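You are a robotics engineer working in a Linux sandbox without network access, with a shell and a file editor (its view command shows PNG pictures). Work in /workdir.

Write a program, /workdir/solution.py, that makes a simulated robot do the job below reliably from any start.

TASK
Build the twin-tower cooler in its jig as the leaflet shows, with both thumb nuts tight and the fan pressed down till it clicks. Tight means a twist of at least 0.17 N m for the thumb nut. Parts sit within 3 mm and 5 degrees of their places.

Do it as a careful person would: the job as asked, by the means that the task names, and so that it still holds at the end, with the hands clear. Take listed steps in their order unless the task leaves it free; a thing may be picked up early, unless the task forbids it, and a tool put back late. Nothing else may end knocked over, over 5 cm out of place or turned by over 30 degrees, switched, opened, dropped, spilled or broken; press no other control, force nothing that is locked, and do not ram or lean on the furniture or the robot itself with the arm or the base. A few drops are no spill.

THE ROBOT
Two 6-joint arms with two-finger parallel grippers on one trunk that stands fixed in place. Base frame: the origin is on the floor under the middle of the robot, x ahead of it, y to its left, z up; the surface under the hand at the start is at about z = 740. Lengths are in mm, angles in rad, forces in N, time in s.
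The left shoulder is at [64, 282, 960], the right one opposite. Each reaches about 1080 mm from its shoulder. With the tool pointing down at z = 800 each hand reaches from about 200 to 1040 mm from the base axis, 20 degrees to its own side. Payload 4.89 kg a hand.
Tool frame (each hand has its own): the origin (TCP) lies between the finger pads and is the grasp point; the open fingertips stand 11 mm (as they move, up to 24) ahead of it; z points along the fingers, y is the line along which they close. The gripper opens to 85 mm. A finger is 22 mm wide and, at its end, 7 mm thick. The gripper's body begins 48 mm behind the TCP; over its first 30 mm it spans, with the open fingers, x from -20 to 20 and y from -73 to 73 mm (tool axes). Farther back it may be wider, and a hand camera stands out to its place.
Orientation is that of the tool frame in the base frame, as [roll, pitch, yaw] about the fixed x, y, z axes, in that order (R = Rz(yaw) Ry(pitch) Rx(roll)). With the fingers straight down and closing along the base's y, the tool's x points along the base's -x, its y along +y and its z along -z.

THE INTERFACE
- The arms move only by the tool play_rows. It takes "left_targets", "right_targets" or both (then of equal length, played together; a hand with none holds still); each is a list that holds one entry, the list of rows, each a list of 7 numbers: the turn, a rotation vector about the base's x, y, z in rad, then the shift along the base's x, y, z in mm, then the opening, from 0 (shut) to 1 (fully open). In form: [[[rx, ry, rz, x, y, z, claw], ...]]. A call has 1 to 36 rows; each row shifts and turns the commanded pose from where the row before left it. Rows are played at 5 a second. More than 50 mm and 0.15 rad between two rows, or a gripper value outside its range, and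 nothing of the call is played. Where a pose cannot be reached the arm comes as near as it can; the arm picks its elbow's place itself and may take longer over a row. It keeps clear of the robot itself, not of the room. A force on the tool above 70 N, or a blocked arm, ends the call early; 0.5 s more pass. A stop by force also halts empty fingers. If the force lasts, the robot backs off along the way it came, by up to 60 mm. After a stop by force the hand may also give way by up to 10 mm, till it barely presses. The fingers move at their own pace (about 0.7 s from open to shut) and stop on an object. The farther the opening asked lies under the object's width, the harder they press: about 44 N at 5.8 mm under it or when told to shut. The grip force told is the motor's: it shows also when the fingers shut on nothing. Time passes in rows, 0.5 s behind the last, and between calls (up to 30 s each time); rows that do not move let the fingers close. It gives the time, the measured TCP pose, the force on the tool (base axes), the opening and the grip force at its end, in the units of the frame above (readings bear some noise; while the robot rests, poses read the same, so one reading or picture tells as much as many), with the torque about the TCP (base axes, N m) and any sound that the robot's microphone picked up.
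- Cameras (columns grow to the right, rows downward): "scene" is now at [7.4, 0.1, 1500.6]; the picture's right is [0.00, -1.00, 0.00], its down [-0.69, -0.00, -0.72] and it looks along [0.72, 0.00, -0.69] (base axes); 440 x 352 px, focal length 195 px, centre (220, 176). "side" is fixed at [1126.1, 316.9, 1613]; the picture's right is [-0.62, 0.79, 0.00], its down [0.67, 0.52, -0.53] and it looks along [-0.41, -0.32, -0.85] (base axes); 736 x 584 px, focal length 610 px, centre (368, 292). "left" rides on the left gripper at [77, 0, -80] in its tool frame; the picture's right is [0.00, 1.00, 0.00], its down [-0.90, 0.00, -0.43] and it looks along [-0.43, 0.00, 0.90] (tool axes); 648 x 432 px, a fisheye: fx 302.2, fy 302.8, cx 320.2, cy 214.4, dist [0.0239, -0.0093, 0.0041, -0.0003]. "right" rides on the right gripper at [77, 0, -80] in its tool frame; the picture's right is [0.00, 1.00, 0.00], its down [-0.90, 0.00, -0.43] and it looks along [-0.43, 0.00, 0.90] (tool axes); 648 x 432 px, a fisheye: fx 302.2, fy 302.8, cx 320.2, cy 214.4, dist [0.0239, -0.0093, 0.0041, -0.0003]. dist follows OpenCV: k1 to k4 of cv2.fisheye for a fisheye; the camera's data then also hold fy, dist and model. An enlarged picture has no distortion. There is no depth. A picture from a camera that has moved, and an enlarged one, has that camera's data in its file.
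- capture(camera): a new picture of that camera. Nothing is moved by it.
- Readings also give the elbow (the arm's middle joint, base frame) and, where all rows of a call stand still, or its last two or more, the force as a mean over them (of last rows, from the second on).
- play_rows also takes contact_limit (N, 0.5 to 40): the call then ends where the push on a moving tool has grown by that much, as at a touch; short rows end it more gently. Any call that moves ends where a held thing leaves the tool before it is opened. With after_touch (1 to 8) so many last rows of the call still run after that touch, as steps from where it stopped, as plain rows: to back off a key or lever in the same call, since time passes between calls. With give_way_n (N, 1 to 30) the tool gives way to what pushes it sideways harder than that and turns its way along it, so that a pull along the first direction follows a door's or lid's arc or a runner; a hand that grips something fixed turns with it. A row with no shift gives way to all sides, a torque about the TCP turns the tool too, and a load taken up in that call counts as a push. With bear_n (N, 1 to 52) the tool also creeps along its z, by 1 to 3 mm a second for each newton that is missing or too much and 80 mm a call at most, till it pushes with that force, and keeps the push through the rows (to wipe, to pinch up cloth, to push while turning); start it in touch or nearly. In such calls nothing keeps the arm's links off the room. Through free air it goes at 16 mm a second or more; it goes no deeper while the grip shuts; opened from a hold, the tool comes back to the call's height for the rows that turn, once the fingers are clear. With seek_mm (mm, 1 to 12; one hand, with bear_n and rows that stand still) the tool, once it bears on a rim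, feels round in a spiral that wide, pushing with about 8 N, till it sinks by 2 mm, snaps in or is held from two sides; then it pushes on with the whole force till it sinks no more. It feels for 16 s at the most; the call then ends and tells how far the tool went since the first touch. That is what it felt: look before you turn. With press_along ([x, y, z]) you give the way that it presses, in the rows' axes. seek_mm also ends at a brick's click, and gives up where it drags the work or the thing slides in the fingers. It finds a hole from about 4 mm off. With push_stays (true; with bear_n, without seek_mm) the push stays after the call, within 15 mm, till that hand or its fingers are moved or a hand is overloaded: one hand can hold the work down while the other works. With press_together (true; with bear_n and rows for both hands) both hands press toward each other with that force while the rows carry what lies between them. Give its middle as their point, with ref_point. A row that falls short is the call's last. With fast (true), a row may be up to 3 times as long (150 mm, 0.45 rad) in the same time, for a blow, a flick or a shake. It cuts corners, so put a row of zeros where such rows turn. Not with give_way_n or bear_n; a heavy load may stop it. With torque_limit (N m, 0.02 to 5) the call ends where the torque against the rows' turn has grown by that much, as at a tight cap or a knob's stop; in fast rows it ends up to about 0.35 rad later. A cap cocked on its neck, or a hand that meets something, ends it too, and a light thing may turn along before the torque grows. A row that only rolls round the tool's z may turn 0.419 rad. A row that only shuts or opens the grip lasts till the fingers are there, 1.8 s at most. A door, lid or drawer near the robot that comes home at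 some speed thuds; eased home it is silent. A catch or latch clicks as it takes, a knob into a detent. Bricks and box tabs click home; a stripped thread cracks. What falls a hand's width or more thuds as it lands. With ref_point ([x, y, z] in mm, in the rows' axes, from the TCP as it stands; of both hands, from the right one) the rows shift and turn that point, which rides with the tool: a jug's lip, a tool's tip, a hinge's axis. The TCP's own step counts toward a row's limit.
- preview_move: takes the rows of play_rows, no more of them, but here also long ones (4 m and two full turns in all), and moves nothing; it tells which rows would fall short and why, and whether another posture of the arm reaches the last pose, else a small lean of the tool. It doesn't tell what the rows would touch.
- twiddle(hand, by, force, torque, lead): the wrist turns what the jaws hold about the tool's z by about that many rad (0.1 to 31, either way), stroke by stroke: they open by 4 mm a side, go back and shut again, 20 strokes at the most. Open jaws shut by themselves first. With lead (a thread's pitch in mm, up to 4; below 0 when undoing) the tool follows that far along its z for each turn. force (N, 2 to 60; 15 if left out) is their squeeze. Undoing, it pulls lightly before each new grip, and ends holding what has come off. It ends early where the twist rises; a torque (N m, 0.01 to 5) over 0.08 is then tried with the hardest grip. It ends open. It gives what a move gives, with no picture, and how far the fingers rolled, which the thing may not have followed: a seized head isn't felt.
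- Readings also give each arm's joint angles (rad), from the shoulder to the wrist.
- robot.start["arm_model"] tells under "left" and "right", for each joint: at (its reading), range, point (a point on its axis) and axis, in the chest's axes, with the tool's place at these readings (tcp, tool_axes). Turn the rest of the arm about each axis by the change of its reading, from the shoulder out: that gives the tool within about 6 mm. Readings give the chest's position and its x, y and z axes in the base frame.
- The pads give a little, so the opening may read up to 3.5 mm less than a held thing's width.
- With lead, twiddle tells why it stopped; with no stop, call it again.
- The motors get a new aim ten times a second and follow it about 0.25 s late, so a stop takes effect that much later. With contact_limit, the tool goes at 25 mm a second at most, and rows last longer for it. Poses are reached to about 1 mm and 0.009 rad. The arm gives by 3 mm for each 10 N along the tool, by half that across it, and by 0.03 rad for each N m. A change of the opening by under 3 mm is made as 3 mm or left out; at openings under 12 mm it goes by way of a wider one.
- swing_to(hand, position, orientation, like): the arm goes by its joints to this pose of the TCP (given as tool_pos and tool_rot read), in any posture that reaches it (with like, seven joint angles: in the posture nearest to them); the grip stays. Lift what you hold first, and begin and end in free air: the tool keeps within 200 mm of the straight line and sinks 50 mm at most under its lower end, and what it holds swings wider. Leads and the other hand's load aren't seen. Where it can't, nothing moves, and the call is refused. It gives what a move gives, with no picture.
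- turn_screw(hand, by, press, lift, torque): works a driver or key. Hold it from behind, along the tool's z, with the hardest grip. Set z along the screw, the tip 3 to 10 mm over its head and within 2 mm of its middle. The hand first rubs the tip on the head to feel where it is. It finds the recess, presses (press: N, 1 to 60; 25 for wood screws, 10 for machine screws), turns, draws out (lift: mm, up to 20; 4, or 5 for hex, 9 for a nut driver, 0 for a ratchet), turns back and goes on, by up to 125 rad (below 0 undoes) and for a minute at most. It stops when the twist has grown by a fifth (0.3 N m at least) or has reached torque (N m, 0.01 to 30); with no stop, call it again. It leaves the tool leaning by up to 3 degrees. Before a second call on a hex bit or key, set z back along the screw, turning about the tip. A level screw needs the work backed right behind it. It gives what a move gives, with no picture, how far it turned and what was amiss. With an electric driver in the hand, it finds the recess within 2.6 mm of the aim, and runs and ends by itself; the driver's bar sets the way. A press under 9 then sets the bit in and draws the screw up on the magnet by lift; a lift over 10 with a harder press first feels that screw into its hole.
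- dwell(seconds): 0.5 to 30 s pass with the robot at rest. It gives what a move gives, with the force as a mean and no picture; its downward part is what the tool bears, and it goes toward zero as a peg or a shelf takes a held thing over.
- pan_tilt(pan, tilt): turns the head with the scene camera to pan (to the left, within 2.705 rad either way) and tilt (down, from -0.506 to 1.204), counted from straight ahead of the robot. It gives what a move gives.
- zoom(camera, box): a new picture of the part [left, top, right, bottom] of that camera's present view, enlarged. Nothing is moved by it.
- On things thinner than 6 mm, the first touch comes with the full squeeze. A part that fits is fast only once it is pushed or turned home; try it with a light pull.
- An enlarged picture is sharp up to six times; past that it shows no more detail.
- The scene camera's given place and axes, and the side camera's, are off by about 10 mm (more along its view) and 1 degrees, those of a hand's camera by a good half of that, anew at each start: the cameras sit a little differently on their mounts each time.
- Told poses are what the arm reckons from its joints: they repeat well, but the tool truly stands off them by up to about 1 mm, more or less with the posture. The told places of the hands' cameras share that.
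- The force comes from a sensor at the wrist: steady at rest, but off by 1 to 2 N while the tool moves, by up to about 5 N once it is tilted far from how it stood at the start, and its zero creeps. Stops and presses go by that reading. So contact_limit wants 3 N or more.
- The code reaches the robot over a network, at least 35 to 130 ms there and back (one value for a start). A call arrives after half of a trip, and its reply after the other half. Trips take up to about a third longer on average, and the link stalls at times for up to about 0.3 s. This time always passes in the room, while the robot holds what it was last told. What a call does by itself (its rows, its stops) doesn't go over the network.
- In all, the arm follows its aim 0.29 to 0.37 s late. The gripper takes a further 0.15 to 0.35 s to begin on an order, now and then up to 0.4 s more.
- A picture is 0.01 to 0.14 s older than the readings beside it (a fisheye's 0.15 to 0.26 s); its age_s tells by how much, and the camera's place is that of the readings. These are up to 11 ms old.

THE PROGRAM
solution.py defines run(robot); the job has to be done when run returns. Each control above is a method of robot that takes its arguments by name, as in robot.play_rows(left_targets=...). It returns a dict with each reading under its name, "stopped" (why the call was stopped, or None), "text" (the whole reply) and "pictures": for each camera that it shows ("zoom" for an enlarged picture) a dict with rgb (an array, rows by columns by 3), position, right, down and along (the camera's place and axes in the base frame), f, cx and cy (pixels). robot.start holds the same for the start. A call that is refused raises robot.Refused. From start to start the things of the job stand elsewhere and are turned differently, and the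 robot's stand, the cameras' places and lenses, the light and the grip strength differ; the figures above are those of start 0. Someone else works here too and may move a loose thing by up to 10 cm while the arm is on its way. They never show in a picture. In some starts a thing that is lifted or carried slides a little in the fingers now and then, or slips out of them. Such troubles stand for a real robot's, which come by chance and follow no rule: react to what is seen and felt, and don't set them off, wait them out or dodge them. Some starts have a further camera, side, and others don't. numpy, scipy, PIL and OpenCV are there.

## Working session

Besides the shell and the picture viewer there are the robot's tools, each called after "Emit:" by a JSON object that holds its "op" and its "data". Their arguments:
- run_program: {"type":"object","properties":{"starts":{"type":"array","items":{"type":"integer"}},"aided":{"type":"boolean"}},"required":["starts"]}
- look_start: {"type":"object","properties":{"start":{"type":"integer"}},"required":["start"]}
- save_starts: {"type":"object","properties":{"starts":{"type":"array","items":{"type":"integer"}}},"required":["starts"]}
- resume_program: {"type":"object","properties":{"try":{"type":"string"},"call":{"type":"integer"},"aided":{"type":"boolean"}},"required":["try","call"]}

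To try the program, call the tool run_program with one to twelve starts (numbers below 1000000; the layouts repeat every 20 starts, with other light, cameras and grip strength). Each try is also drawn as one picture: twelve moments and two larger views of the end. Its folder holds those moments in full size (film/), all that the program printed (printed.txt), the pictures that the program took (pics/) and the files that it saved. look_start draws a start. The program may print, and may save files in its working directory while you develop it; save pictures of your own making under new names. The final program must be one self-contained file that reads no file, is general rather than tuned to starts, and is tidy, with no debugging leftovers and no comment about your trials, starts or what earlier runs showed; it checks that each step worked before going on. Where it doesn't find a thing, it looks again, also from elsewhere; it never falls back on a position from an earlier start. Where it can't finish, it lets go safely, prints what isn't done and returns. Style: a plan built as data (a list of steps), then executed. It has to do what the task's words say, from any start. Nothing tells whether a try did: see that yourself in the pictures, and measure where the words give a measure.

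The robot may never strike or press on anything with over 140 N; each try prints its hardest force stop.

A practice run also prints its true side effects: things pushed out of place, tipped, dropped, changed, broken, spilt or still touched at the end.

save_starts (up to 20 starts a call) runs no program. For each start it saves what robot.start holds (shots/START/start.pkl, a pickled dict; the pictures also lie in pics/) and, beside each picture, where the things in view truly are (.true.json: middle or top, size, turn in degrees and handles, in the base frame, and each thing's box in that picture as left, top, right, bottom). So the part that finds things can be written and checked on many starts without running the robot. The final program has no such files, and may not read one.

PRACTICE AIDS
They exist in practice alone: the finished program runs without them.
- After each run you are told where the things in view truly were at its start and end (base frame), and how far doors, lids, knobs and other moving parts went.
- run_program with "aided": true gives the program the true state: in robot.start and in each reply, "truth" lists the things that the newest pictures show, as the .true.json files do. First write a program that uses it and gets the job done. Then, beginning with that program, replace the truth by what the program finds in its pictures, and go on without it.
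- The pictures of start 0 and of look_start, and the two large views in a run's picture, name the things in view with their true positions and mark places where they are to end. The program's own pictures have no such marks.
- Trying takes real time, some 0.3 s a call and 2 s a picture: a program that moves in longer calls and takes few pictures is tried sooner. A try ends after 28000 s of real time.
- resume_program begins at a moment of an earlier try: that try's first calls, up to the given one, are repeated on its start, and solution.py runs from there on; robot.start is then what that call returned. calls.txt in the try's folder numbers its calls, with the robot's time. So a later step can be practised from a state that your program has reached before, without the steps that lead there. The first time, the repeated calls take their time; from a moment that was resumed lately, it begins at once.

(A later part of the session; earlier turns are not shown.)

View /workdir/runs/002_start0/film.png

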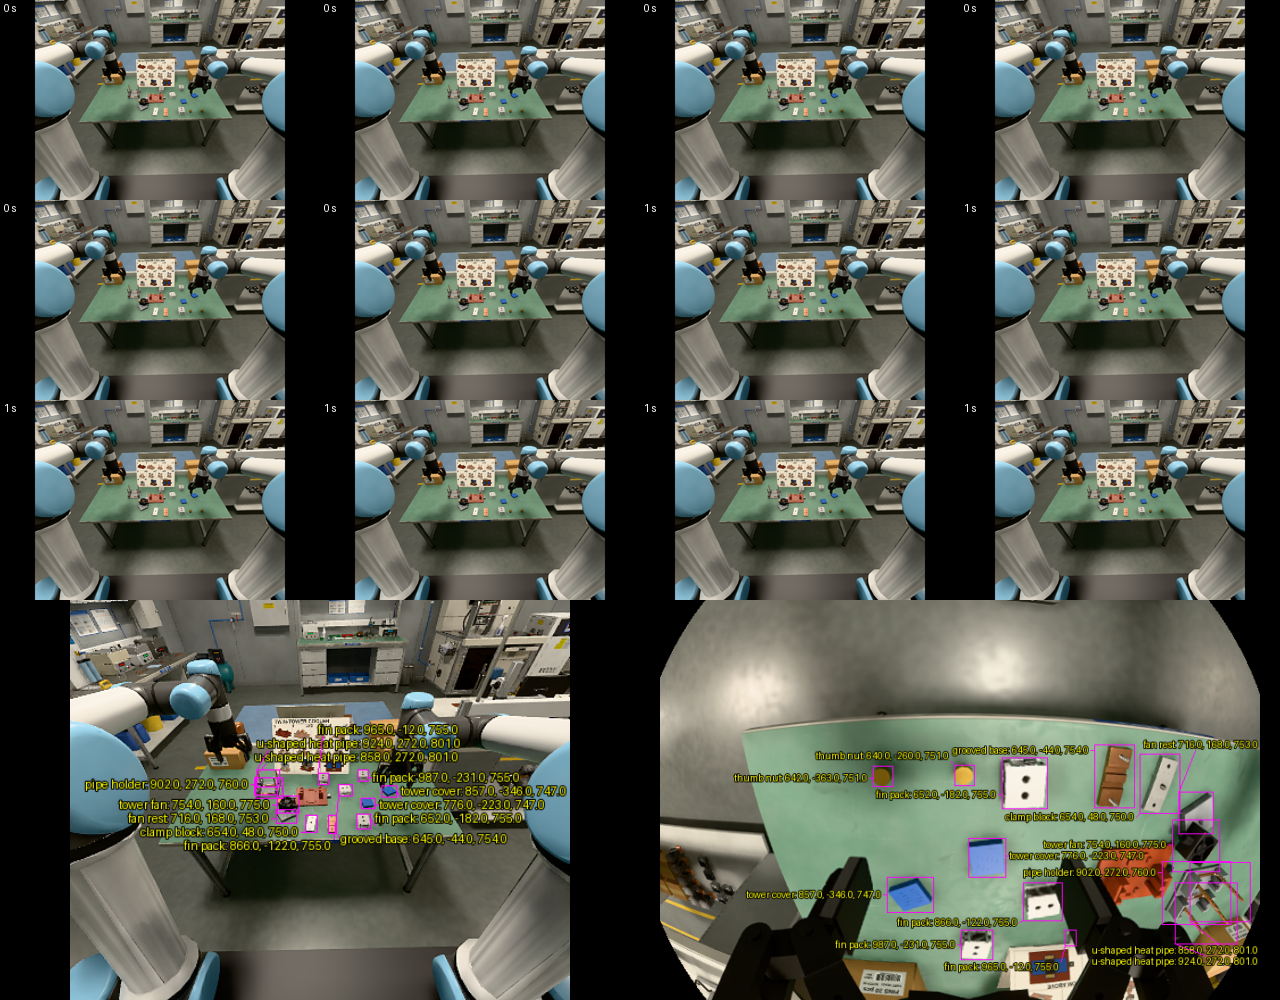

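View /workdir/runs/002_start0/pics/001_zoom.png

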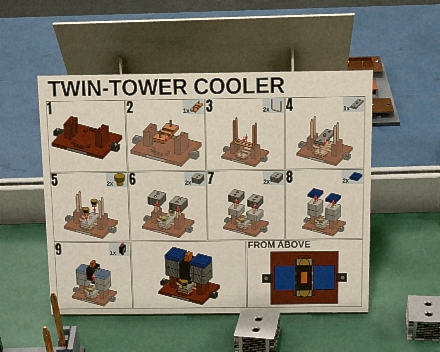

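View /workdir/runs/002_start0/pics/004_zoom.png

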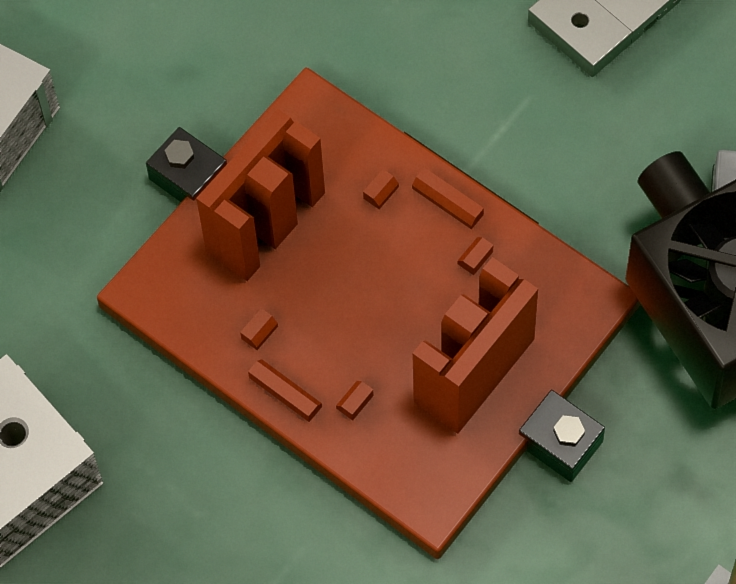

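View /workdir/runs/002_start0/pics/005_zoom.png

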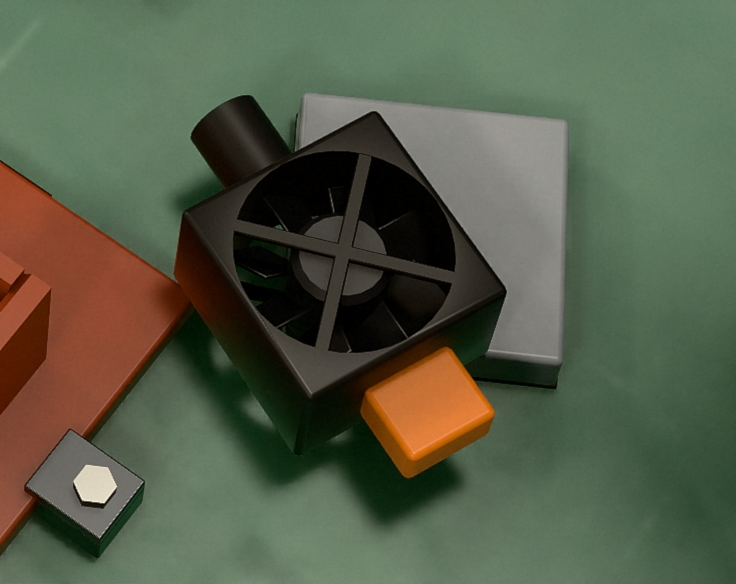

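View /workdir/runs/002_start0/pics/006_zoom.png

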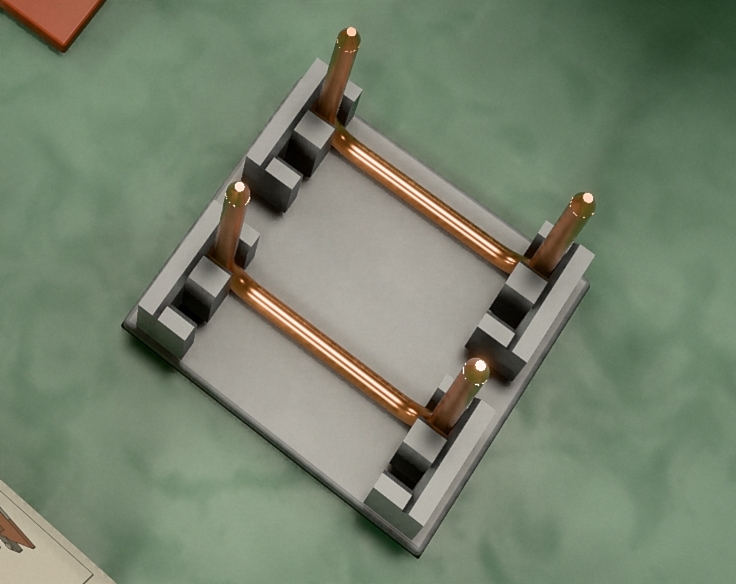

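View /workdir/runs/002_start0/pics/007_zoom.png

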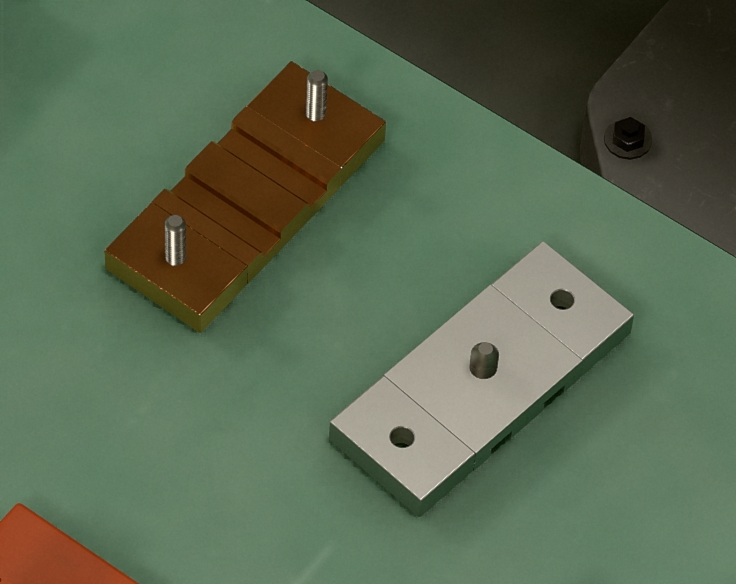

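View /workdir/runs/002_start0/pics/008_zoom.png

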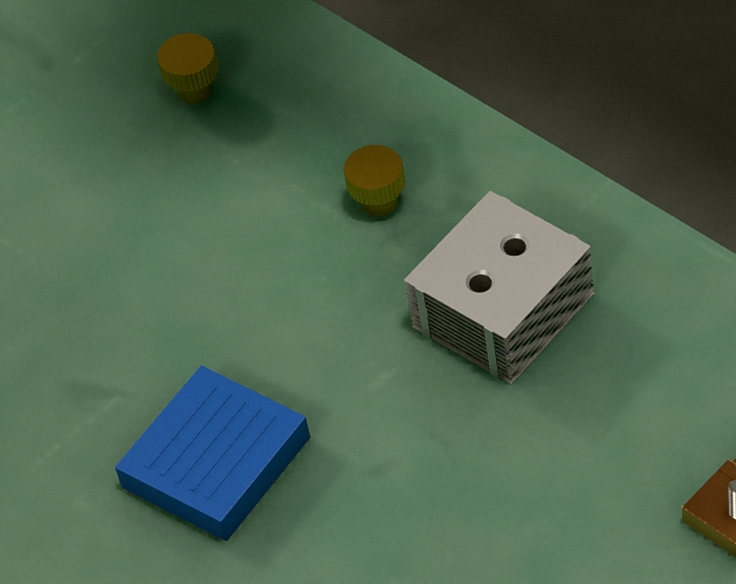

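```bash
cd /workdir && cat > ana0.py <<'EOF'
import pickle, json, numpy as np
for s in range(20):
    d = pickle.load(open(f'shots/{s}/start.pkl','rb'))
    print('---', s, list(d['pictures'].keys()), d['left_tool_pos'], d['right_tool_pos'], d['chest position'], d['head pan, tilt'])
    things={}
    for cam in ['scene','left','right','side']:
        try: t=json.load(open(f'shots/{s}/pics/000_{cam}.true.json'))['things']
        except Exception as e: continue
        for x in t: things[(x['name'],tuple(x['centre']))]=x
    for k,x in sorted(things.items()):
        print('   %-20s'%x['name'], x['centre'], x['size'], x['yaw'], x['tilt'], x['foot_top_z'], {k:v for k,v in x.items() if k not in ('name','centre','size','yaw','tilt','foot_top_z','box')} or '')
EOF
python3 ana0.py | head -130
```

```text
--- 0 ['scene', 'right', 'left', 'side'] [681.8, 305.1, 1075.0] [600.3, -262.1, 1001.8] [0.1, 0.1, 960.1] [0.002, 0.761]
   clamp block          [654.0, 48.0, 750.0] [36.0, 88.0, 20.0] 82.0 0 [740.0, 760.0] 
   fan rest             [716.0, 168.0, 753.0] [72.0, 72.0, 26.0] -59.0 0 [740.0, 766.0] 
   fin pack             [652.0, -182.0, 755.0] [50.0, 56.0, 30.0] -87.0 0 [740.0, 770.0] 
   fin pack             [866.0, -122.0, 755.0] [50.0, 56.0, 30.0] 8.0 0 [740.0, 770.0] 
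   fin pack             [965.0, -12.0, 755.0] [50.0, 56.0, 30.0] -100.0 0 [740.0, 770.0] 
   fin pack             [987.0, -231.0, 755.0] [50.0, 56.0, 30.0] -96.0 0 [740.0, 770.0] 
   grooved base         [645.0, -44.0, 754.0] [36.0, 88.0, 29.0] -91.0 0 [740.0, 769.0] 
   pipe holder          [902.0, 272.0, 760.0] [128.0, 116.0, 40.0] -90.0 0 [740.0, 780.0] 
   thumb nut            [640.0, -260.0, 751.0] [24.0, 24.0, 22.0] 11.0 0 [740.0, 762.0] 
   thumb nut            [642.0, -363.0, 751.0] [24.0, 24.0, 22.0] 132.0 0 [740.0, 762.0] 
   tower cover          [776.0, -223.0, 747.0] [50.0, 56.0, 14.0] 98.0 0 [740.0, 754.0] 
   tower cover          [857.0, -346.0, 747.0] [50.0, 56.0, 14.0] 26.0 0 [740.0, 754.0] 
   tower fan            [754.0, 160.0, 775.0] [38.0, 60.0, 106.0] -24.0 90 [756.0, 794.0] 
   u-shaped heat pipe   [858.0, 272.0, 801.0] [102.0, 8.0, 109.0] -90.0 0 [747.0, 856.0] 
   u-shaped heat pipe   [924.0, 272.0, 801.0] [102.0, 8.0, 109.0] -90.0 0 [747.0, 856.0] 
--- 1 ['scene', 'right', 'left', 'side'] [606.4, 497.5, 1069.3] [554.6, -80.9, 1042.2] [-0.0, 0.1, 959.9] [0.113, 0.857]
   clamp block          [532.0, 116.0, 750.0] [36.0, 88.0, 20.0] -83.0 0 [740.0, 760.0] 
   fan rest             [560.0, 365.0, 753.0] [72.0, 72.0, 26.0] -90.0 0 [740.0, 766.0] 
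   fin pack             [515.0, 2.0, 755.0] [50.0, 56.0, 30.0] -108.0 0 [740.0, 770.0] 
   fin pack             [733.0, -87.0, 755.0] [50.0, 56.0, 30.0] 113.0 0 [740.0, 770.0] 
   fin pack             [740.0, -174.0, 755.0] [50.0, 56.0, 30.0] -88.0 0 [740.0, 770.0] 
   fin pack             [854.0, -143.0, 755.0] [50.0, 56.0, 30.0] -143.0 0 [740.0, 770.0] 
   grooved base         [486.0, 369.0, 754.0] [36.0, 88.0, 29.0] 1.0 0 [740.0, 769.0] 
   pipe holder          [694.0, 415.0, 760.0] [128.0, 116.0, 40.0] -98.0 0 [740.0, 780.0] 
   thumb nut            [498.0, 221.0, 751.0] [24.0, 24.0, 22.0] 42.0 0 [740.0, 762.0] 
   thumb nut            [610.0, -57.0, 751.0] [24.0, 24.0, 22.0] 179.0 0 [740.0, 762.0] 
   tower cover          [527.0, -142.0, 747.0] [50.0, 56.0, 14.0] -32.0 0 [740.0, 754.0] 
   tower cover          [650.0, -225.0, 747.0] [50.0, 56.0, 14.0] -129.0 0 [740.0, 754.0] 
   tower fan            [762.0, 118.0, 766.0] [38.0, 60.0, 106.0] -16.0 74 [734.0, 799.0] 
   u-shaped heat pipe   [650.0, 421.0, 801.0] [102.0, 8.0, 109.0] -98.0 0 [747.0, 856.0] 
   u-shaped heat pipe   [716.0, 412.0, 801.0] [102.0, 8.0, 109.0] -98.0 0 [747.0, 856.0] 
--- 2 ['scene', 'right', 'left', 'side'] [634.0, 414.3, 1055.5] [549.1, -113.2, 1105.0] [0.0, -0.0, 959.9] [0.108, 0.873]
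   clamp block          [530.0, 204.0, 750.0] [36.0, 88.0, 20.0] 115.0 0 [740.0, 760.0] 
   cooler leaflet       [930.0, 164.0, 873.0] [420.0, 193.0, 265.0] -84.0 0 [740.0, 1005.0] 
   fan rest             [540.0, 359.0, 753.0] [72.0, 72.0, 26.0] -54.0 0 [740.0, 766.0] 
   fin pack             [576.0, -194.0, 755.0] [50.0, 56.0, 30.0] -21.0 0 [740.0, 770.0] 
   fin pack             [654.0, -280.0, 755.0] [50.0, 56.0, 30.0] 173.0 0 [740.0, 770.0] 
   fin pack             [696.0, 7.0, 755.0] [50.0, 56.0, 30.0] -59.0 0 [740.0, 770.0] 
   fin pack             [751.0, -113.0, 755.0] [50.0, 56.0, 30.0] -42.0 0 [740.0, 770.0] 
   grooved base         [534.0, 60.0, 754.0] [36.0, 88.0, 29.0] 79.0 0 [740.0, 769.0] 
   pipe holder          [719.0, 389.0, 760.0] [128.0, 116.0, 40.0] -87.0 0 [740.0, 780.0] 
   thumb nut            [505.0, -2.0, 751.0] [24.0, 24.0, 22.0] 14.0 0 [740.0, 762.0] 
   thumb nut            [770.0, 270.0, 751.0] [24.0, 24.0, 22.0] 169.0 0 [740.0, 762.0] 
   tower cover          [495.0, -163.0, 747.0] [50.0, 56.0, 14.0] -178.0 0 [740.0, 754.0] 
   tower cover          [583.0, -33.0, 747.0] [50.0, 56.0, 14.0] 54.0 0 [740.0, 754.0] 
   tower fan            [574.0, 363.0, 775.0] [38.0, 60.0, 106.0] 12.0 90 [756.0, 794.0] 
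   u-shaped heat pipe   [675.0, 387.0, 801.0] [102.0, 8.0, 109.0] -87.0 0 [747.0, 856.0] 
   u-shaped heat pipe   [741.0, 391.0, 801.0] [102.0, 8.0, 109.0] -87.0 0 [747.0, 856.0] 
--- 3 ['scene', 'right', 'left', 'side'] [616.0, 271.0, 1069.3] [532.2, -175.6, 1000.6] [-0.1, -0.0, 959.9] [0.094, 0.789]
   clamp block          [647.0, 32.0, 750.0] [36.0, 88.0, 20.0] -133.0 0 [740.0, 760.0] 
   fan rest             [660.0, 315.0, 753.0] [72.0, 72.0, 26.0] -90.0 0 [740.0, 766.0] 
   fin pack             [756.0, -48.0, 755.0] [50.0, 56.0, 30.0] -3.0 0 [740.0, 770.0] 
   fin pack             [783.0, -282.0, 755.0] [50.0, 56.0, 30.0] 37.0 0 [740.0, 770.0] 
   fin pack             [865.0, -160.0, 755.0] [50.0, 56.0, 30.0] -7.0 0 [740.0, 770.0] 
   fin pack             [872.0, -15.0, 755.0] [50.0, 56.0, 30.0] 38.0 0 [740.0, 770.0] 
   grooved base         [645.0, 172.0, 754.0] [36.0, 88.0, 29.0] -62.0 0 [740.0, 769.0] 
   pipe holder          [801.0, 351.0, 760.0] [128.0, 116.0, 40.0] -54.0 0 [740.0, 780.0] 
   thumb nut            [588.0, 295.0, 751.0] [24.0, 24.0, 22.0] -156.0 0 [740.0, 762.0] 
   thumb nut            [679.0, 106.0, 751.0] [24.0, 24.0, 22.0] -177.0 0 [740.0, 762.0] 
   tower cover          [621.0, -96.0, 747.0] [50.0, 56.0, 14.0] 99.0 0 [740.0, 754.0] 
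   tower cover          [706.0, -304.0, 747.0] [50.0, 56.0, 14.0] -1.0 0 [740.0, 754.0] 
   tower fan            [914.0, 72.0, 759.0] [38.0, 60.0, 106.0] 52.0 90 [740.0, 778.0] 
   u-shaped heat pipe   [765.0, 325.0, 801.0] [102.0, 8.0, 109.0] -54.0 0 [747.0, 856.0] 
   u-shaped heat pipe   [818.0, 364.0, 801.0] [102.0, 8.0, 109.0] -54.0 0 [747.0, 856.0] 
--- 4 ['scene', 'right', 'left', 'side'] [666.2, 337.0, 1007.0] [637.8, -281.6, 1075.0] [-0.0, 0.1, 960.1] [-0.065, 0.778]
   clamp block          [684.0, 52.0, 750.0] [36.0, 88.0, 20.0] -86.0 0 [740.0, 760.0] 
   fan rest             [676.0, 230.0, 753.0] [72.0, 72.0, 26.0] -100.0 0 [740.0, 766.0] 
   fin pack             [643.0, -183.0, 755.0] [50.0, 56.0, 30.0] -178.0 0 [740.0, 770.0] 
   fin pack             [804.0, -165.0, 755.0] [50.0, 56.0, 30.0] 135.0 0 [740.0, 770.0] 
   fin pack             [932.0, -115.0, 755.0] [50.0, 56.0, 30.0] 180.0 0 [740.0, 770.0] 
   fin pack             [994.0, -253.0, 755.0] [50.0, 56.0, 30.0] 148.0 0 [740.0, 770.0] 
   grooved base         [661.0, -59.0, 754.0] [36.0, 88.0, 29.0] 37.0 0 [740.0, 769.0] 
   pipe holder          [849.0, 234.0, 760.0] [128.0, 116.0, 40.0] -85.0 0 [740.0, 780.0] 
   thumb nut            [923.0, -43.0, 751.0] [24.0, 24.0, 22.0] 107.0 0 [740.0, 762.0] 
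   thumb nut            [976.0, -26.0, 751.0] [24.0, 24.0, 22.0] -151.0 0 [740.0, 762.0] 
   tower cover          [765.0, -437.0, 747.0] [50.0, 56.0, 14.0] -151.0 0 [740.0, 754.0] 
   tower cover          [769.0, -320.0, 747.0] [50.0, 56.0, 14.0] 89.0 0 [740.0, 754.0] 
   tower fan            [650.0, 175.0, 769.0] [38.0, 60.0, 106.0] -100.0 82 [737.0, 802.0] 
   u-shaped heat pipe   [805.0, 230.0, 801.0] [102.0, 8.0, 109.0] -85.0 0 [747.0, 856.0] 
   u-shaped heat pipe   [871.0, 236.0, 801.0] [102.0, 8.0, 109.0] -85.0 0 [747.0, 856.0] 
--- 5 ['scene', 'right', 'left', 'side'] [583.9, 478.4, 999.6] [548.4, -112.4, 1084.6] [0.1, 0.1, 960.0] [0.178, 0.784]
   clamp block          [585.0, 115.0, 750.0] [36.0, 88.0, 20.0] 179.0 0 [740.0, 760.0] 
   fan rest             [644.0, 350.0, 753.0] [72.0, 72.0, 26.0] -65.0 0 [740.0, 766.0] 
   fin pack             [741.0, -101.0, 755.0] [50.0, 56.0, 30.0] -154.0 0 [740.0, 770.0] 
   fin pack             [750.0, -10.0, 755.0] [50.0, 56.0, 30.0] -71.0 0 [740.0, 770.0] 
   fin pack             [851.0, -140.0, 755.0] [50.0, 56.0, 30.0] 51.0 0 [740.0, 770.0] 
   fin pack             [939.0, -131.0, 755.0] [50.0, 56.0, 30.0] 83.0 0 [740.0, 770.0] 
   grooved base         [656.0, 138.0, 754.0] [36.0, 88.0, 29.0] -18.0 0 [740.0, 769.0] 
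   pipe holder          [817.0, 349.0, 760.0] [128.0, 116.0, 40.0] -97.0 0 [740.0, 780.0] 
   thumb nut            [854.0, 39.0, 751.0] [24.0, 24.0, 22.0] 20.0 0 [740.0, 762.0] 
   thumb nut            [873.0, 242.0, 751.0] [24.0, 24.0, 22.0] 43.0 0 [740.0, 762.0] 
   tower cover          [613.0, -32.0, 747.0] [50.0, 56.0, 14.0] -31.0 0 [740.0, 754.0] 
   tower cover          [697.0, -187.0, 747.0] [50.0, 56.0, 14.0] 5.0 0 [740.0, 754.0] 
   tower fan            [618.0, 417.0, 759.0] [38.0, 60.0, 106.0] 33.0 90 [740.0, 778.0] 
   u-shaped heat pipe   [773.0, 355.0, 801.0] [102.0, 8.0, 109.0] -97.0 0 [747.0, 856.0] 
   u-shaped heat pipe   [839.0, 347.0, 801.0] [102.0, 8.0, 109.0] -97.0 0 [747.0, 856.0] 
--- 6 ['scene', 'right', 'left', 'side'] [608.1, 240.0, 1031.8] [613.8, -193.3, 1106.2] [-0.1, -0.1, 960.1] [-0.04, 0.801]
   clamp block          [570.0, -99.0, 750.0] [36.0, 88.0, 20.0] 127.0 0 [740.0, 760.0] 
   fan rest             [673.0, 218.0, 753.0] [72.0, 72.0, 26.0] -92.0 0 [740.0, 766.0] 
   fin pack             [665.0, -289.0, 755.0] [50.0, 56.0, 30.0] -123.0 0 [740.0, 770.0] 
   fin pack             [685.0, -139.0, 755.0] [50.0, 56.0, 30.0] 27.0 0 [740.0, 770.0] 
   fin pack             [794.0, -169.0, 755.0] [50.0, 56.0, 30.0] 127.0 0 [740.0, 770.0] 
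   fin pack             [862.0, -343.0, 755.0] [50.0, 56.0, 30.0] 145.0 0 [740.0, 770.0] 
   grooved base         [637.0, 84.0, 754.0] [36.0, 88.0, 29.0] -81.0 0 [740.0, 769.0] 
   pipe holder          [836.0, 261.0, 760.0] [128.0, 116.0, 40.0] -87.0 0 [740.0, 780.0] 
   thumb nut            [587.0, -381.0, 751.0] [24.0, 24.0, 22.0] -100.0 0 [740.0, 762.0] 
   thumb nut            [869.0, -91.0, 751.0] [24.0, 24.0, 22.0] -149.0 0 [740.0, 762.0] 
   tower cover          [576.0, -202.0, 747.0] [50.0, 56.0, 14.0] -59.0 0 [740.0, 754.0] 
   tower cover          [624.0, -6.0, 747.0] [50.0, 56.0, 14.0] -122.0 0 [740.0, 754.0] 
   tower fan            [708.0, 159.0, 768.0] [38.0, 60.0, 106.0] -92.0 90 [740.0, 796.0] 
   u-shaped heat pipe   [791.0, 259.0, 801.0] [102.0, 8.0, 109.0] -87.0 0 [747.0, 856.0] 
   u-shaped heat pipe   [857.0, 262.0, 801.0] [102.0, 8.0, 109.0] -87.0 0 [747.0, 856.0] 
--- 7 ['scene', 'right', 'left', 'side'] [499.0, 350.7, 1106.1] [588.8, -111.5, 1006.0] [-0.1, 0.0, 960.1] [0.213, 0.771]
   clamp block          [414.0, 207.0, 750.0] [36.0, 88.0, 20.0] 27.0 0 [740.0, 760.0] 
   cooler leaflet       [920.0, 86.0, 873.0] [420.0, 193.0, 265.0] -83.0 0 [740.0, 1005.0] 
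   fan rest             [537.0, 371.0, 753.0] [72.0, 72.0, 26.0] -103.0 0 [740.0, 766.0] 
   fin pack             [456.0, -11.0, 755.0] [50.0, 56.0, 30.0] -131.0 0 [740.0, 770.0] 
   fin pack             [544.0, -155.0, 755.0] [50.0, 56.0, 30.0] 47.0 0 [740.0, 770.0] 
   fin pack             [646.0, -216.0, 755.0] [50.0, 56.0, 30.0] -40.0 0 [740.0, 770.0] 
   fin pack             [657.0, -90.0, 755.0] [50.0, 56.0, 30.0] 62.0 0 [740.0, 770.0] 
   grooved base         [504.0, 232.0, 754.0] [36.0, 88.0, 29.0] 152.0 0 [740.0, 769.0] 
   pipe holder          [696.0, 342.0, 760.0] [128.0, 116.0, 40.0] -116.0 0 [740.0, 780.0] 
   thumb nut            [734.0, 76.0, 751.0] [24.0, 24.0, 22.0] -144.0 0 [740.0, 762.0] 
   thumb nut            [746.0, -144.0, 751.0] [24.0, 24.0, 22.0] 121.0 0 [740.0, 762.0] 
   tower cover          [442.0, 85.0, 747.0] [50.0, 56.0, 14.0] -91.0 0 [740.0, 754.0] 
   tower cover          [740.0, -68.0, 747.0] [50.0, 56.0, 14.0] -175.0 0 [740.0, 754.0] 
   tower fan            [446.0, 367.0, 760.0] [38.0, 60.0, 106.0] -178.0 87 [739.0, 782.0] 
   u-shaped heat pipe   [656.0, 361.0, 801.0] [102.0, 8.0, 109.0] -116.0 0 [747.0, 856.0] 
   u-shaped heat pipe   [716.0, 332.0, 801.0] [102.0, 8.0, 109.0] -116.0 0 [747.0, 856.0] Traceback (most recent call last):
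  File "/workdir/ana0.py", line 11, in <module>
    print('   %-20s'%x['name'], x['centre'], x['size'], x['yaw'], x['tilt'], x['foot_top_z'], {k:v for k,v in x.items() if k not in ('name','centre','size','yaw','tilt','foot_top_z','box')} or '')
    ~~~~~^^^^^^^^^^^^^^^^^^^^^^^^^^^^^^^^^^^^^^^^^^^^^^^^^^^^^^^^^^^^^^^^^^^^^^^^^^^^^^^^^^^^^^^^^^^^^^^^^^^^^^^^^^^^^^^^^^^^^^^^^^^^^^^^^^^^^^^^^^^^^^^^^^^^^^^^^^^^^^^^^^^^^^^^^^^^^^^^^^^^^^^^^^^
BrokenPipeError: [Errno 32] Broken pipe
```

```bash
cd /workdir && python3 -c "
from PIL import Image
import os
W=Image.new('RGB',(4*490,3*390))
for i in range(12):
    p=f'shots/{i}/pics/000_side.png'
    if os.path.exists(p): W.paste(Image.open(p).resize((490,390)),((i%4)*490,(i//4)*390))
W.save('m.png')
"; ls shots/*/pics | head -40
```

```text
shots/0/pics:
000_left.json
000_left.png
000_left.true.json
000_right.json
000_right.png
000_right.true.json
000_scene.json
000_scene.png
000_scene.true.json
000_side.json
000_side.png
000_side.true.json

shots/1/pics:
000_left.json
000_left.png
000_left.true.json
000_right.json
000_right.png
000_right.true.json
000_scene.json
000_scene.png
000_scene.true.json
000_side.json
000_side.png
000_side.true.json

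shots/10/pics:
000_left.json
000_left.png
000_left.true.json
000_right.json
000_right.png
000_right.true.json
000_scene.json
000_scene.png
000_scene.true.json
000_side.json
000_side.png
```

View /workdir/m.png

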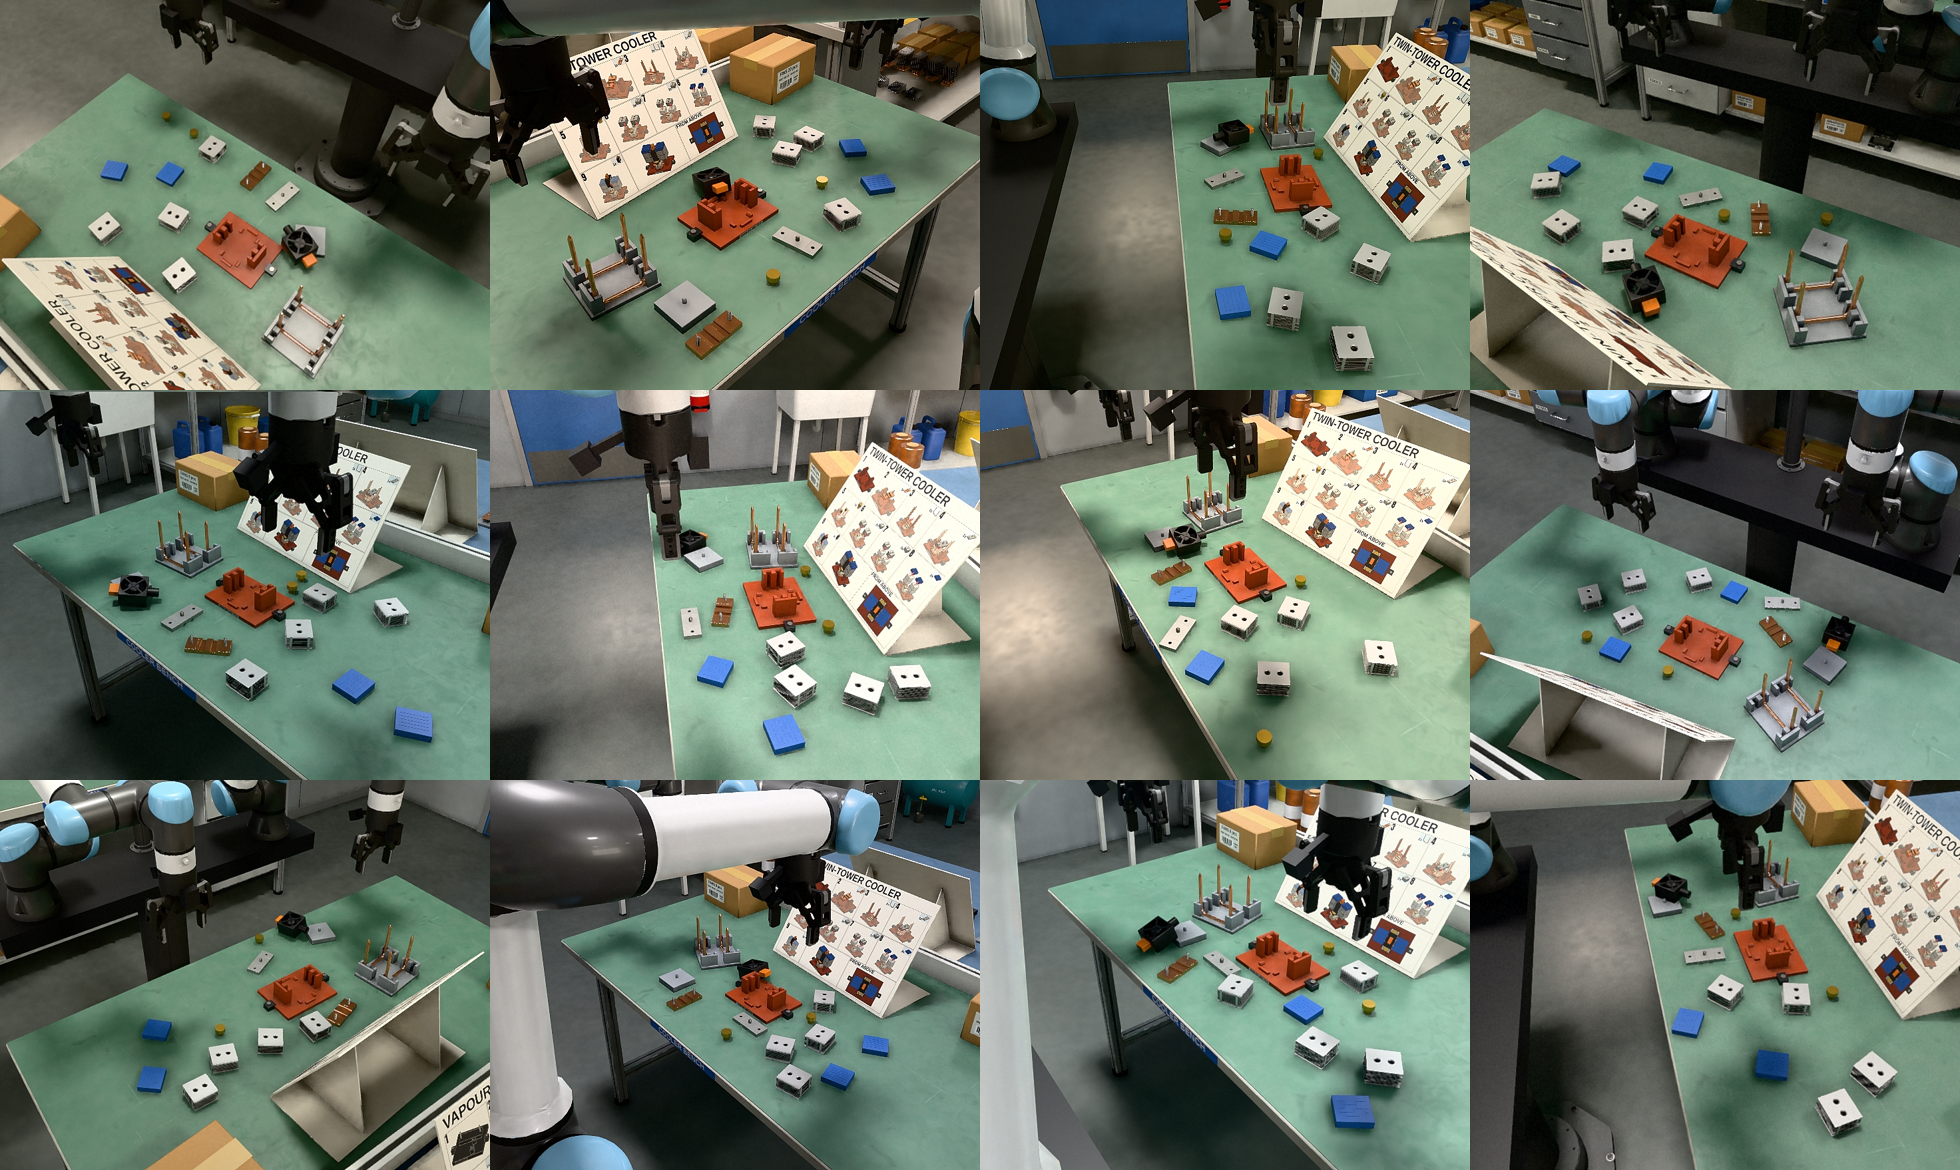

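```bash
cd /workdir && python3 ana0.py | grep -E '^---|fan|leaflet|holder|jig'; python3 -c "
from PIL import Image
import os
W=Image.new('RGB',(4*490,2*390))
for i in range(12,20):
    p=f'shots/{i}/pics/000_side.png'
    if os.path.exists(p): W.paste(Image.open(p).resize((490,390)),((i%4)*490,((i-12)//4)*390))
W.save('m.png')
"
```

```text
--- 0 ['scene', 'right', 'left', 'side'] [681.8, 305.1, 1075.0] [600.3, -262.1, 1001.8] [0.1, 0.1, 960.1] [0.002, 0.761]
   fan rest             [716.0, 168.0, 753.0] [72.0, 72.0, 26.0] -59.0 0 [740.0, 766.0] 
   pipe holder          [902.0, 272.0, 760.0] [128.0, 116.0, 40.0] -90.0 0 [740.0, 780.0] 
   tower fan            [754.0, 160.0, 775.0] [38.0, 60.0, 106.0] -24.0 90 [756.0, 794.0] 
--- 1 ['scene', 'right', 'left', 'side'] [606.4, 497.5, 1069.3] [554.6, -80.9, 1042.2] [-0.0, 0.1, 959.9] [0.113, 0.857]
   fan rest             [560.0, 365.0, 753.0] [72.0, 72.0, 26.0] -90.0 0 [740.0, 766.0] 
   pipe holder          [694.0, 415.0, 760.0] [128.0, 116.0, 40.0] -98.0 0 [740.0, 780.0] 
   tower fan            [762.0, 118.0, 766.0] [38.0, 60.0, 106.0] -16.0 74 [734.0, 799.0] 
--- 2 ['scene', 'right', 'left', 'side'] [634.0, 414.3, 1055.5] [549.1, -113.2, 1105.0] [0.0, -0.0, 959.9] [0.108, 0.873]
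   cooler leaflet       [930.0, 164.0, 873.0] [420.0, 193.0, 265.0] -84.0 0 [740.0, 1005.0] 
   fan rest             [540.0, 359.0, 753.0] [72.0, 72.0, 26.0] -54.0 0 [740.0, 766.0] 
   pipe holder          [719.0, 389.0, 760.0] [128.0, 116.0, 40.0] -87.0 0 [740.0, 780.0] 
   tower fan            [574.0, 363.0, 775.0] [38.0, 60.0, 106.0] 12.0 90 [756.0, 794.0] 
--- 3 ['scene', 'right', 'left', 'side'] [616.0, 271.0, 1069.3] [532.2, -175.6, 1000.6] [-0.1, -0.0, 959.9] [0.094, 0.789]
   fan rest             [660.0, 315.0, 753.0] [72.0, 72.0, 26.0] -90.0 0 [740.0, 766.0] 
   pipe holder          [801.0, 351.0, 760.0] [128.0, 116.0, 40.0] -54.0 0 [740.0, 780.0] 
   tower fan            [914.0, 72.0, 759.0] [38.0, 60.0, 106.0] 52.0 90 [740.0, 778.0] 
--- 4 ['scene', 'right', 'left', 'side'] [666.2, 337.0, 1007.0] [637.8, -281.6, 1075.0] [-0.0, 0.1, 960.1] [-0.065, 0.778]
   fan rest             [676.0, 230.0, 753.0] [72.0, 72.0, 26.0] -100.0 0 [740.0, 766.0] 
   pipe holder          [849.0, 234.0, 760.0] [128.0, 116.0, 40.0] -85.0 0 [740.0, 780.0] 
   tower fan            [650.0, 175.0, 769.0] [38.0, 60.0, 106.0] -100.0 82 [737.0, 802.0] 
--- 5 ['scene', 'right', 'left', 'side'] [583.9, 478.4, 999.6] [548.4, -112.4, 1084.6] [0.1, 0.1, 960.0] [0.178, 0.784]
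   fan rest             [644.0, 350.0, 753.0] [72.0, 72.0, 26.0] -65.0 0 [740.0, 766.0] 
   pipe holder          [817.0, 349.0, 760.0] [128.0, 116.0, 40.0] -97.0 0 [740.0, 780.0] 
   tower fan            [618.0, 417.0, 759.0] [38.0, 60.0, 106.0] 33.0 90 [740.0, 778.0] 
--- 6 ['scene', 'right', 'left', 'side'] [608.1, 240.0, 1031.8] [613.8, -193.3, 1106.2] [-0.1, -0.1, 960.1] [-0.04, 0.801]
   fan rest             [673.0, 218.0, 753.0] [72.0, 72.0, 26.0] -92.0 0 [740.0, 766.0] 
   pipe holder          [836.0, 261.0, 760.0] [128.0, 116.0, 40.0] -87.0 0 [740.0, 780.0] 
   tower fan            [708.0, 159.0, 768.0] [38.0, 60.0, 106.0] -92.0 90 [740.0, 796.0] 
--- 7 ['scene', 'right', 'left', 'side'] [499.0, 350.7, 1106.1] [588.8, -111.5, 1006.0] [-0.1, 0.0, 960.1] [0.213, 0.771]
   cooler leaflet       [920.0, 86.0, 873.0] [420.0, 193.0, 265.0] -83.0 0 [740.0, 1005.0] 
   fan rest             [537.0, 371.0, 753.0] [72.0, 72.0, 26.0] -103.0 0 [740.0, 766.0] 
   pipe holder          [696.0, 342.0, 760.0] [128.0, 116.0, 40.0] -116.0 0 [740.0, 780.0] 
   tower fan            [446.0, 367.0, 760.0] [38.0, 60.0, 106.0] -178.0 87 [739.0, 782.0] 
--- 8 ['scene', 'right', 'left', 'side'] [679.0, 266.5, 998.1] [642.0, -263.4, 997.6] [0.1, -0.2, 960.0] [-0.094, 0.857]
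   fan rest             [577.0, 209.0, 753.0] [72.0, 72.0, 26.0] -109.0 0 [740.0, 766.0] 
   pipe holder          [811.0, 239.0, 760.0] [128.0, 116.0, 40.0] -82.0 0 [740.0, 780.0] 
   tower fan            [521.0, 154.0, 768.0] [38.0, 60.0, 106.0] -109.0 97 [737.0, 798.0] 
--- 9 ['scene', 'right', 'left', 'side'] [701.8, 347.5, 1014.8] [567.8, -239.6, 1093.9] [0.0, -0.0, 959.9] [0.026, 0.827]
   fan rest             [610.0, 215.0, 753.0] [72.0, 72.0, 26.0] -90.0 0 [740.0, 766.0] 
   pipe holder          [780.0, 256.0, 760.0] [128.0, 116.0, 40.0] -116.0 0 [740.0, 780.0] 
   tower fan            [784.0, 99.0, 765.0] [38.0, 60.0, 106.0] 90.0 78 [735.0, 796.0] 
--- 10 ['scene', 'right', 'left', 'side'] [502.6, 323.8, 1004.1] [543.9, -132.6, 1010.1] [0.0, -0.1, 960.0] [0.058, 0.867]
   fan rest             [584.0, 324.0, 753.0] [72.0, 72.0, 26.0] -92.0 0 [740.0, 766.0] 
   pipe holder          [719.0, 342.0, 760.0] [128.0, 116.0, 40.0] -77.0 0 [740.0, 780.0] 
   tower fan            [519.0, 330.0, 767.0] [38.0, 60.0, 106.0] -176.0 108 [733.0, 802.0] 
--- 11 ['scene', 'right', 'left', 'side'] [677.2, 347.1, 1034.0] [544.3, -134.5, 1070.1] [0.2, -0.0, 960.1] [0.021, 0.86]
   fan rest             [479.0, 272.0, 753.0] [72.0, 72.0, 26.0] -86.0 0 [740.0, 766.0] 
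   pipe holder          [754.0, 287.0, 760.0] [128.0, 116.0, 40.0] -81.0 0 [740.0, 780.0] 
   tower fan            [503.0, 300.0, 775.0] [38.0, 60.0, 106.0] 38.0 90 [756.0, 794.0] 
--- 12 ['scene', 'right', 'left', 'side'] [545.8, 282.9, 1014.1] [576.5, -176.5, 1088.9] [0.0, 0.1, 959.9] [-0.033, 0.904]
   fan rest             [500.0, 181.0, 753.0] [72.0, 72.0, 26.0] -97.0 0 [740.0, 766.0] 
   pipe holder          [683.0, 208.0, 760.0] [128.0, 116.0, 40.0] -117.0 0 [740.0, 780.0] 
   tower fan            [525.0, 144.0, 775.0] [38.0, 60.0, 106.0] -58.0 90 [756.0, 794.0] 
--- 13 ['scene', 'right', 'left', 'side'] [544.9, 131.5, 1010.4] [471.0, -380.7, 1042.9] [0.2, -0.0, 960.0] [-0.136, 0.862]
   fan rest             [560.0, 165.0, 753.0] [72.0, 72.0, 26.0] -90.0 0 [740.0, 766.0] 
   pipe holder          [728.0, 185.0, 760.0] [128.0, 116.0, 40.0] -64.0 0 [740.0, 780.0] 
   tower fan            [762.0, -46.0, 767.0] [38.0, 60.0, 106.0] -2.0 90 [740.0, 794.0] 
--- 14 ['scene', 'right', 'left', 'side'] [663.4, 308.4, 1030.5] [677.5, -231.5, 1043.2] [-0.0, 0.0, 960.0] [-0.099, 0.892]
   cooler leaflet       [960.0, 42.0, 873.0] [420.0, 193.0, 265.0] -83.0 0 [740.0, 1005.0] 
   fan rest             [560.0, 265.0, 753.0] [72.0, 72.0, 26.0] -90.0 0 [740.0, 766.0] 
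   pipe holder          [715.0, 250.0, 760.0] [128.0, 116.0, 40.0] -84.0 0 [740.0, 780.0] 
   tower fan            [488.0, 90.0, 759.0] [38.0, 60.0, 106.0] -63.0 90 [740.0, 778.0] 
--- 15 ['scene', 'right', 'left', 'side'] [632.5, 402.0, 998.3] [557.1, -58.9, 1090.7] [0.0, -0.1, 959.9] [0.056, 0.855]
   fan rest             [601.0, 385.0, 753.0] [72.0, 72.0, 26.0] -66.0 0 [740.0, 766.0] 
   pipe holder          [727.0, 354.0, 760.0] [128.0, 116.0, 40.0] -85.0 0 [740.0, 780.0] 
   tower fan            [518.0, 358.0, 759.0] [38.0, 60.0, 106.0] 173.0 90 [740.0, 778.0] 
--- 16 ['scene', 'right', 'left', 'side'] [513.2, 225.3, 1095.1] [657.0, -324.2, 1099.3] [0.0, 0.0, 960.1] [-0.154, 0.627]
   fan rest             [710.0, 215.0, 753.0] [72.0, 72.0, 26.0] -90.0 0 [740.0, 766.0] 
   tower fan            [875.0, -6.0, 775.0] [38.0, 60.0, 106.0] -16.0 90 [756.0, 794.0] 
--- 17 ['scene', 'right', 'left', 'side'] [691.3, 291.0, 1052.2] [526.3, -191.8, 1065.9] [0.0, -0.0, 960.0] [-0.035, 0.834]
   cooler leaflet       [976.0, 58.0, 873.0] [420.0, 193.0, 265.0] -81.0 0 [740.0, 1005.0] 
   fan rest             [560.0, 265.0, 753.0] [72.0, 72.0, 26.0] -90.0 0 [740.0, 766.0] 
   pipe holder          [714.0, 290.0, 760.0] [128.0, 116.0, 40.0] -96.0 0 [740.0, 780.0] 
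   tower fan            [630.0, -44.0, 766.0] [38.0, 60.0, 106.0] -90.0 101 [736.0, 797.0] 
--- 18 ['scene', 'right', 'left', 'side'] [617.8, 372.7, 1092.2] [550.8, -104.6, 1000.6] [-0.1, -0.3, 960.0] [0.105, 0.838]
   fan rest             [575.0, 324.0, 753.0] [72.0, 72.0, 26.0] -92.0 0 [740.0, 766.0] 
   pipe holder          [739.0, 313.0, 760.0] [128.0, 116.0, 40.0] -88.0 0 [740.0, 780.0] 
   tower fan            [548.0, 399.0, 761.0] [38.0, 60.0, 106.0] 82.0 86 [739.0, 783.0] 
--- 19 ['scene', 'right', 'left', 'side'] [570.2, 407.4, 1083.5] [545.6, -128.9, 1035.8] [0.1, -0.0, 960.0] [0.091, 0.866]
   fan rest             [560.0, 365.0, 753.0] [72.0, 72.0, 26.0] -90.0 0 [740.0, 766.0] 
   pipe holder          [696.0, 405.0, 760.0] [128.0, 116.0, 40.0] -103.0 0 [740.0, 780.0] 
   tower fan            [485.0, 86.0, 759.0] [38.0, 60.0, 106.0] 175.0 90 [740.0, 778.0] 
```

View /workdir/m.png

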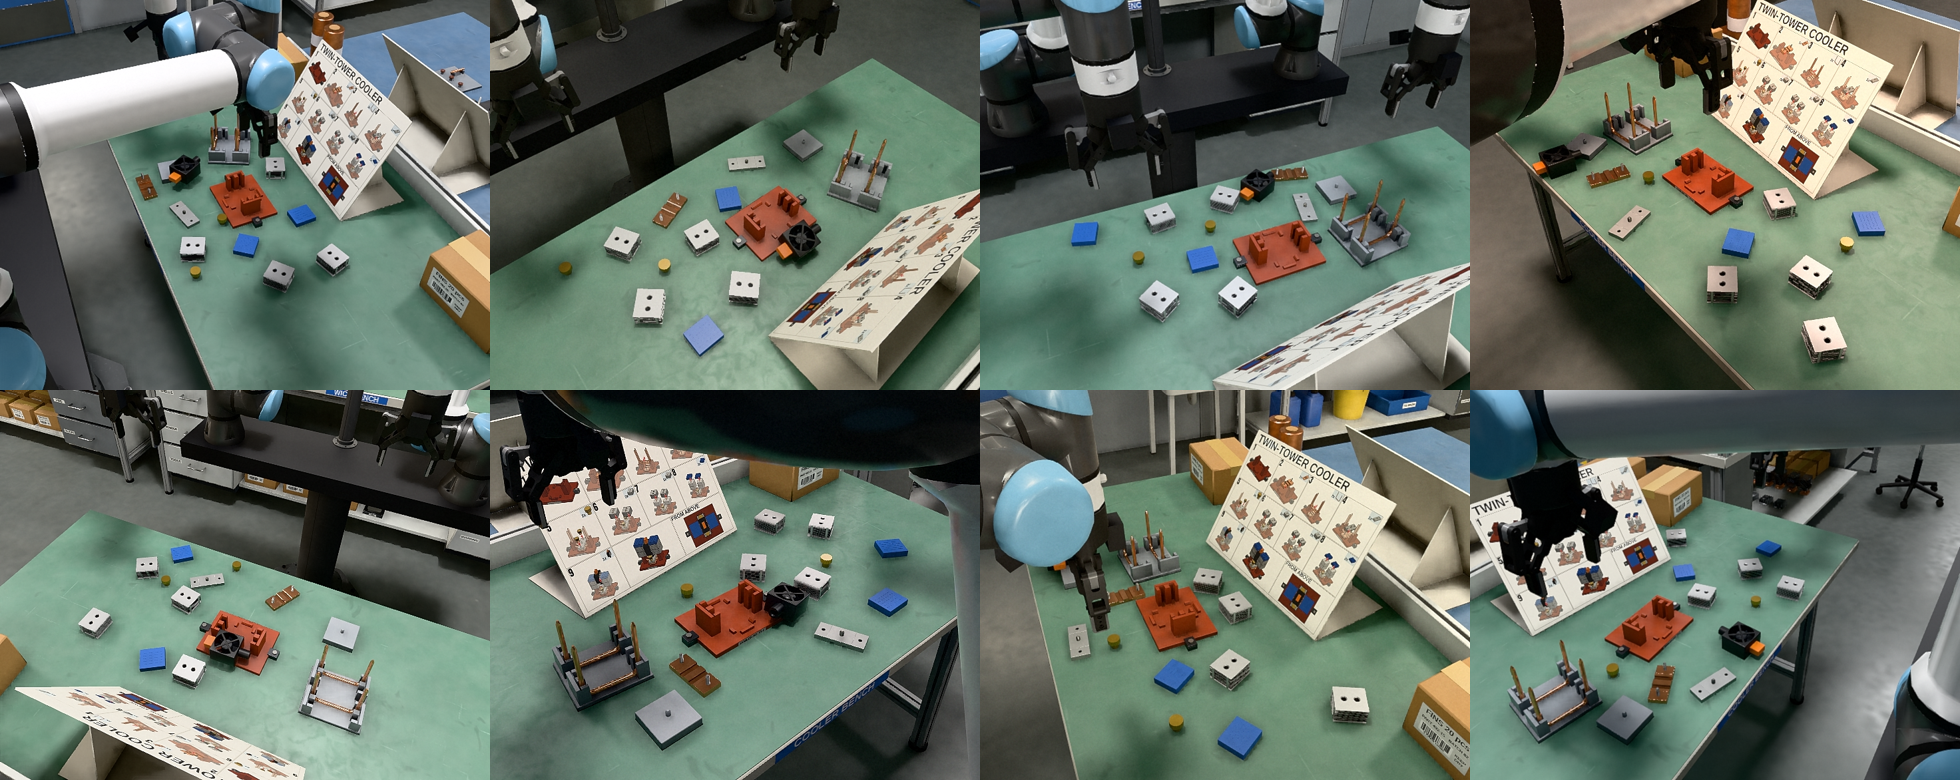

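```bash
cd /workdir && cat > solution.py <<'EOF'
import numpy as np
def run(robot):
    # leaflet
    x0,y0,x1,y1 = 178,110,246,155
    for j in range(3):
        for i in range(2):
            pass
    r = robot.zoom(camera='side', box=[420, 20, 736, 300])
    for b in [[460,50,560,130],[530,65,630,145],[590,75,690,155],[640,85,736,165],[440,100,540,180],[500,115,600,195],[555,130,655,210],[610,145,710,225],[415,150,515,230],[470,170,570,250],[540,195,660,285]]:
        r = robot.zoom(camera='side', box=b)
EOF
```

```text
(no output)
```

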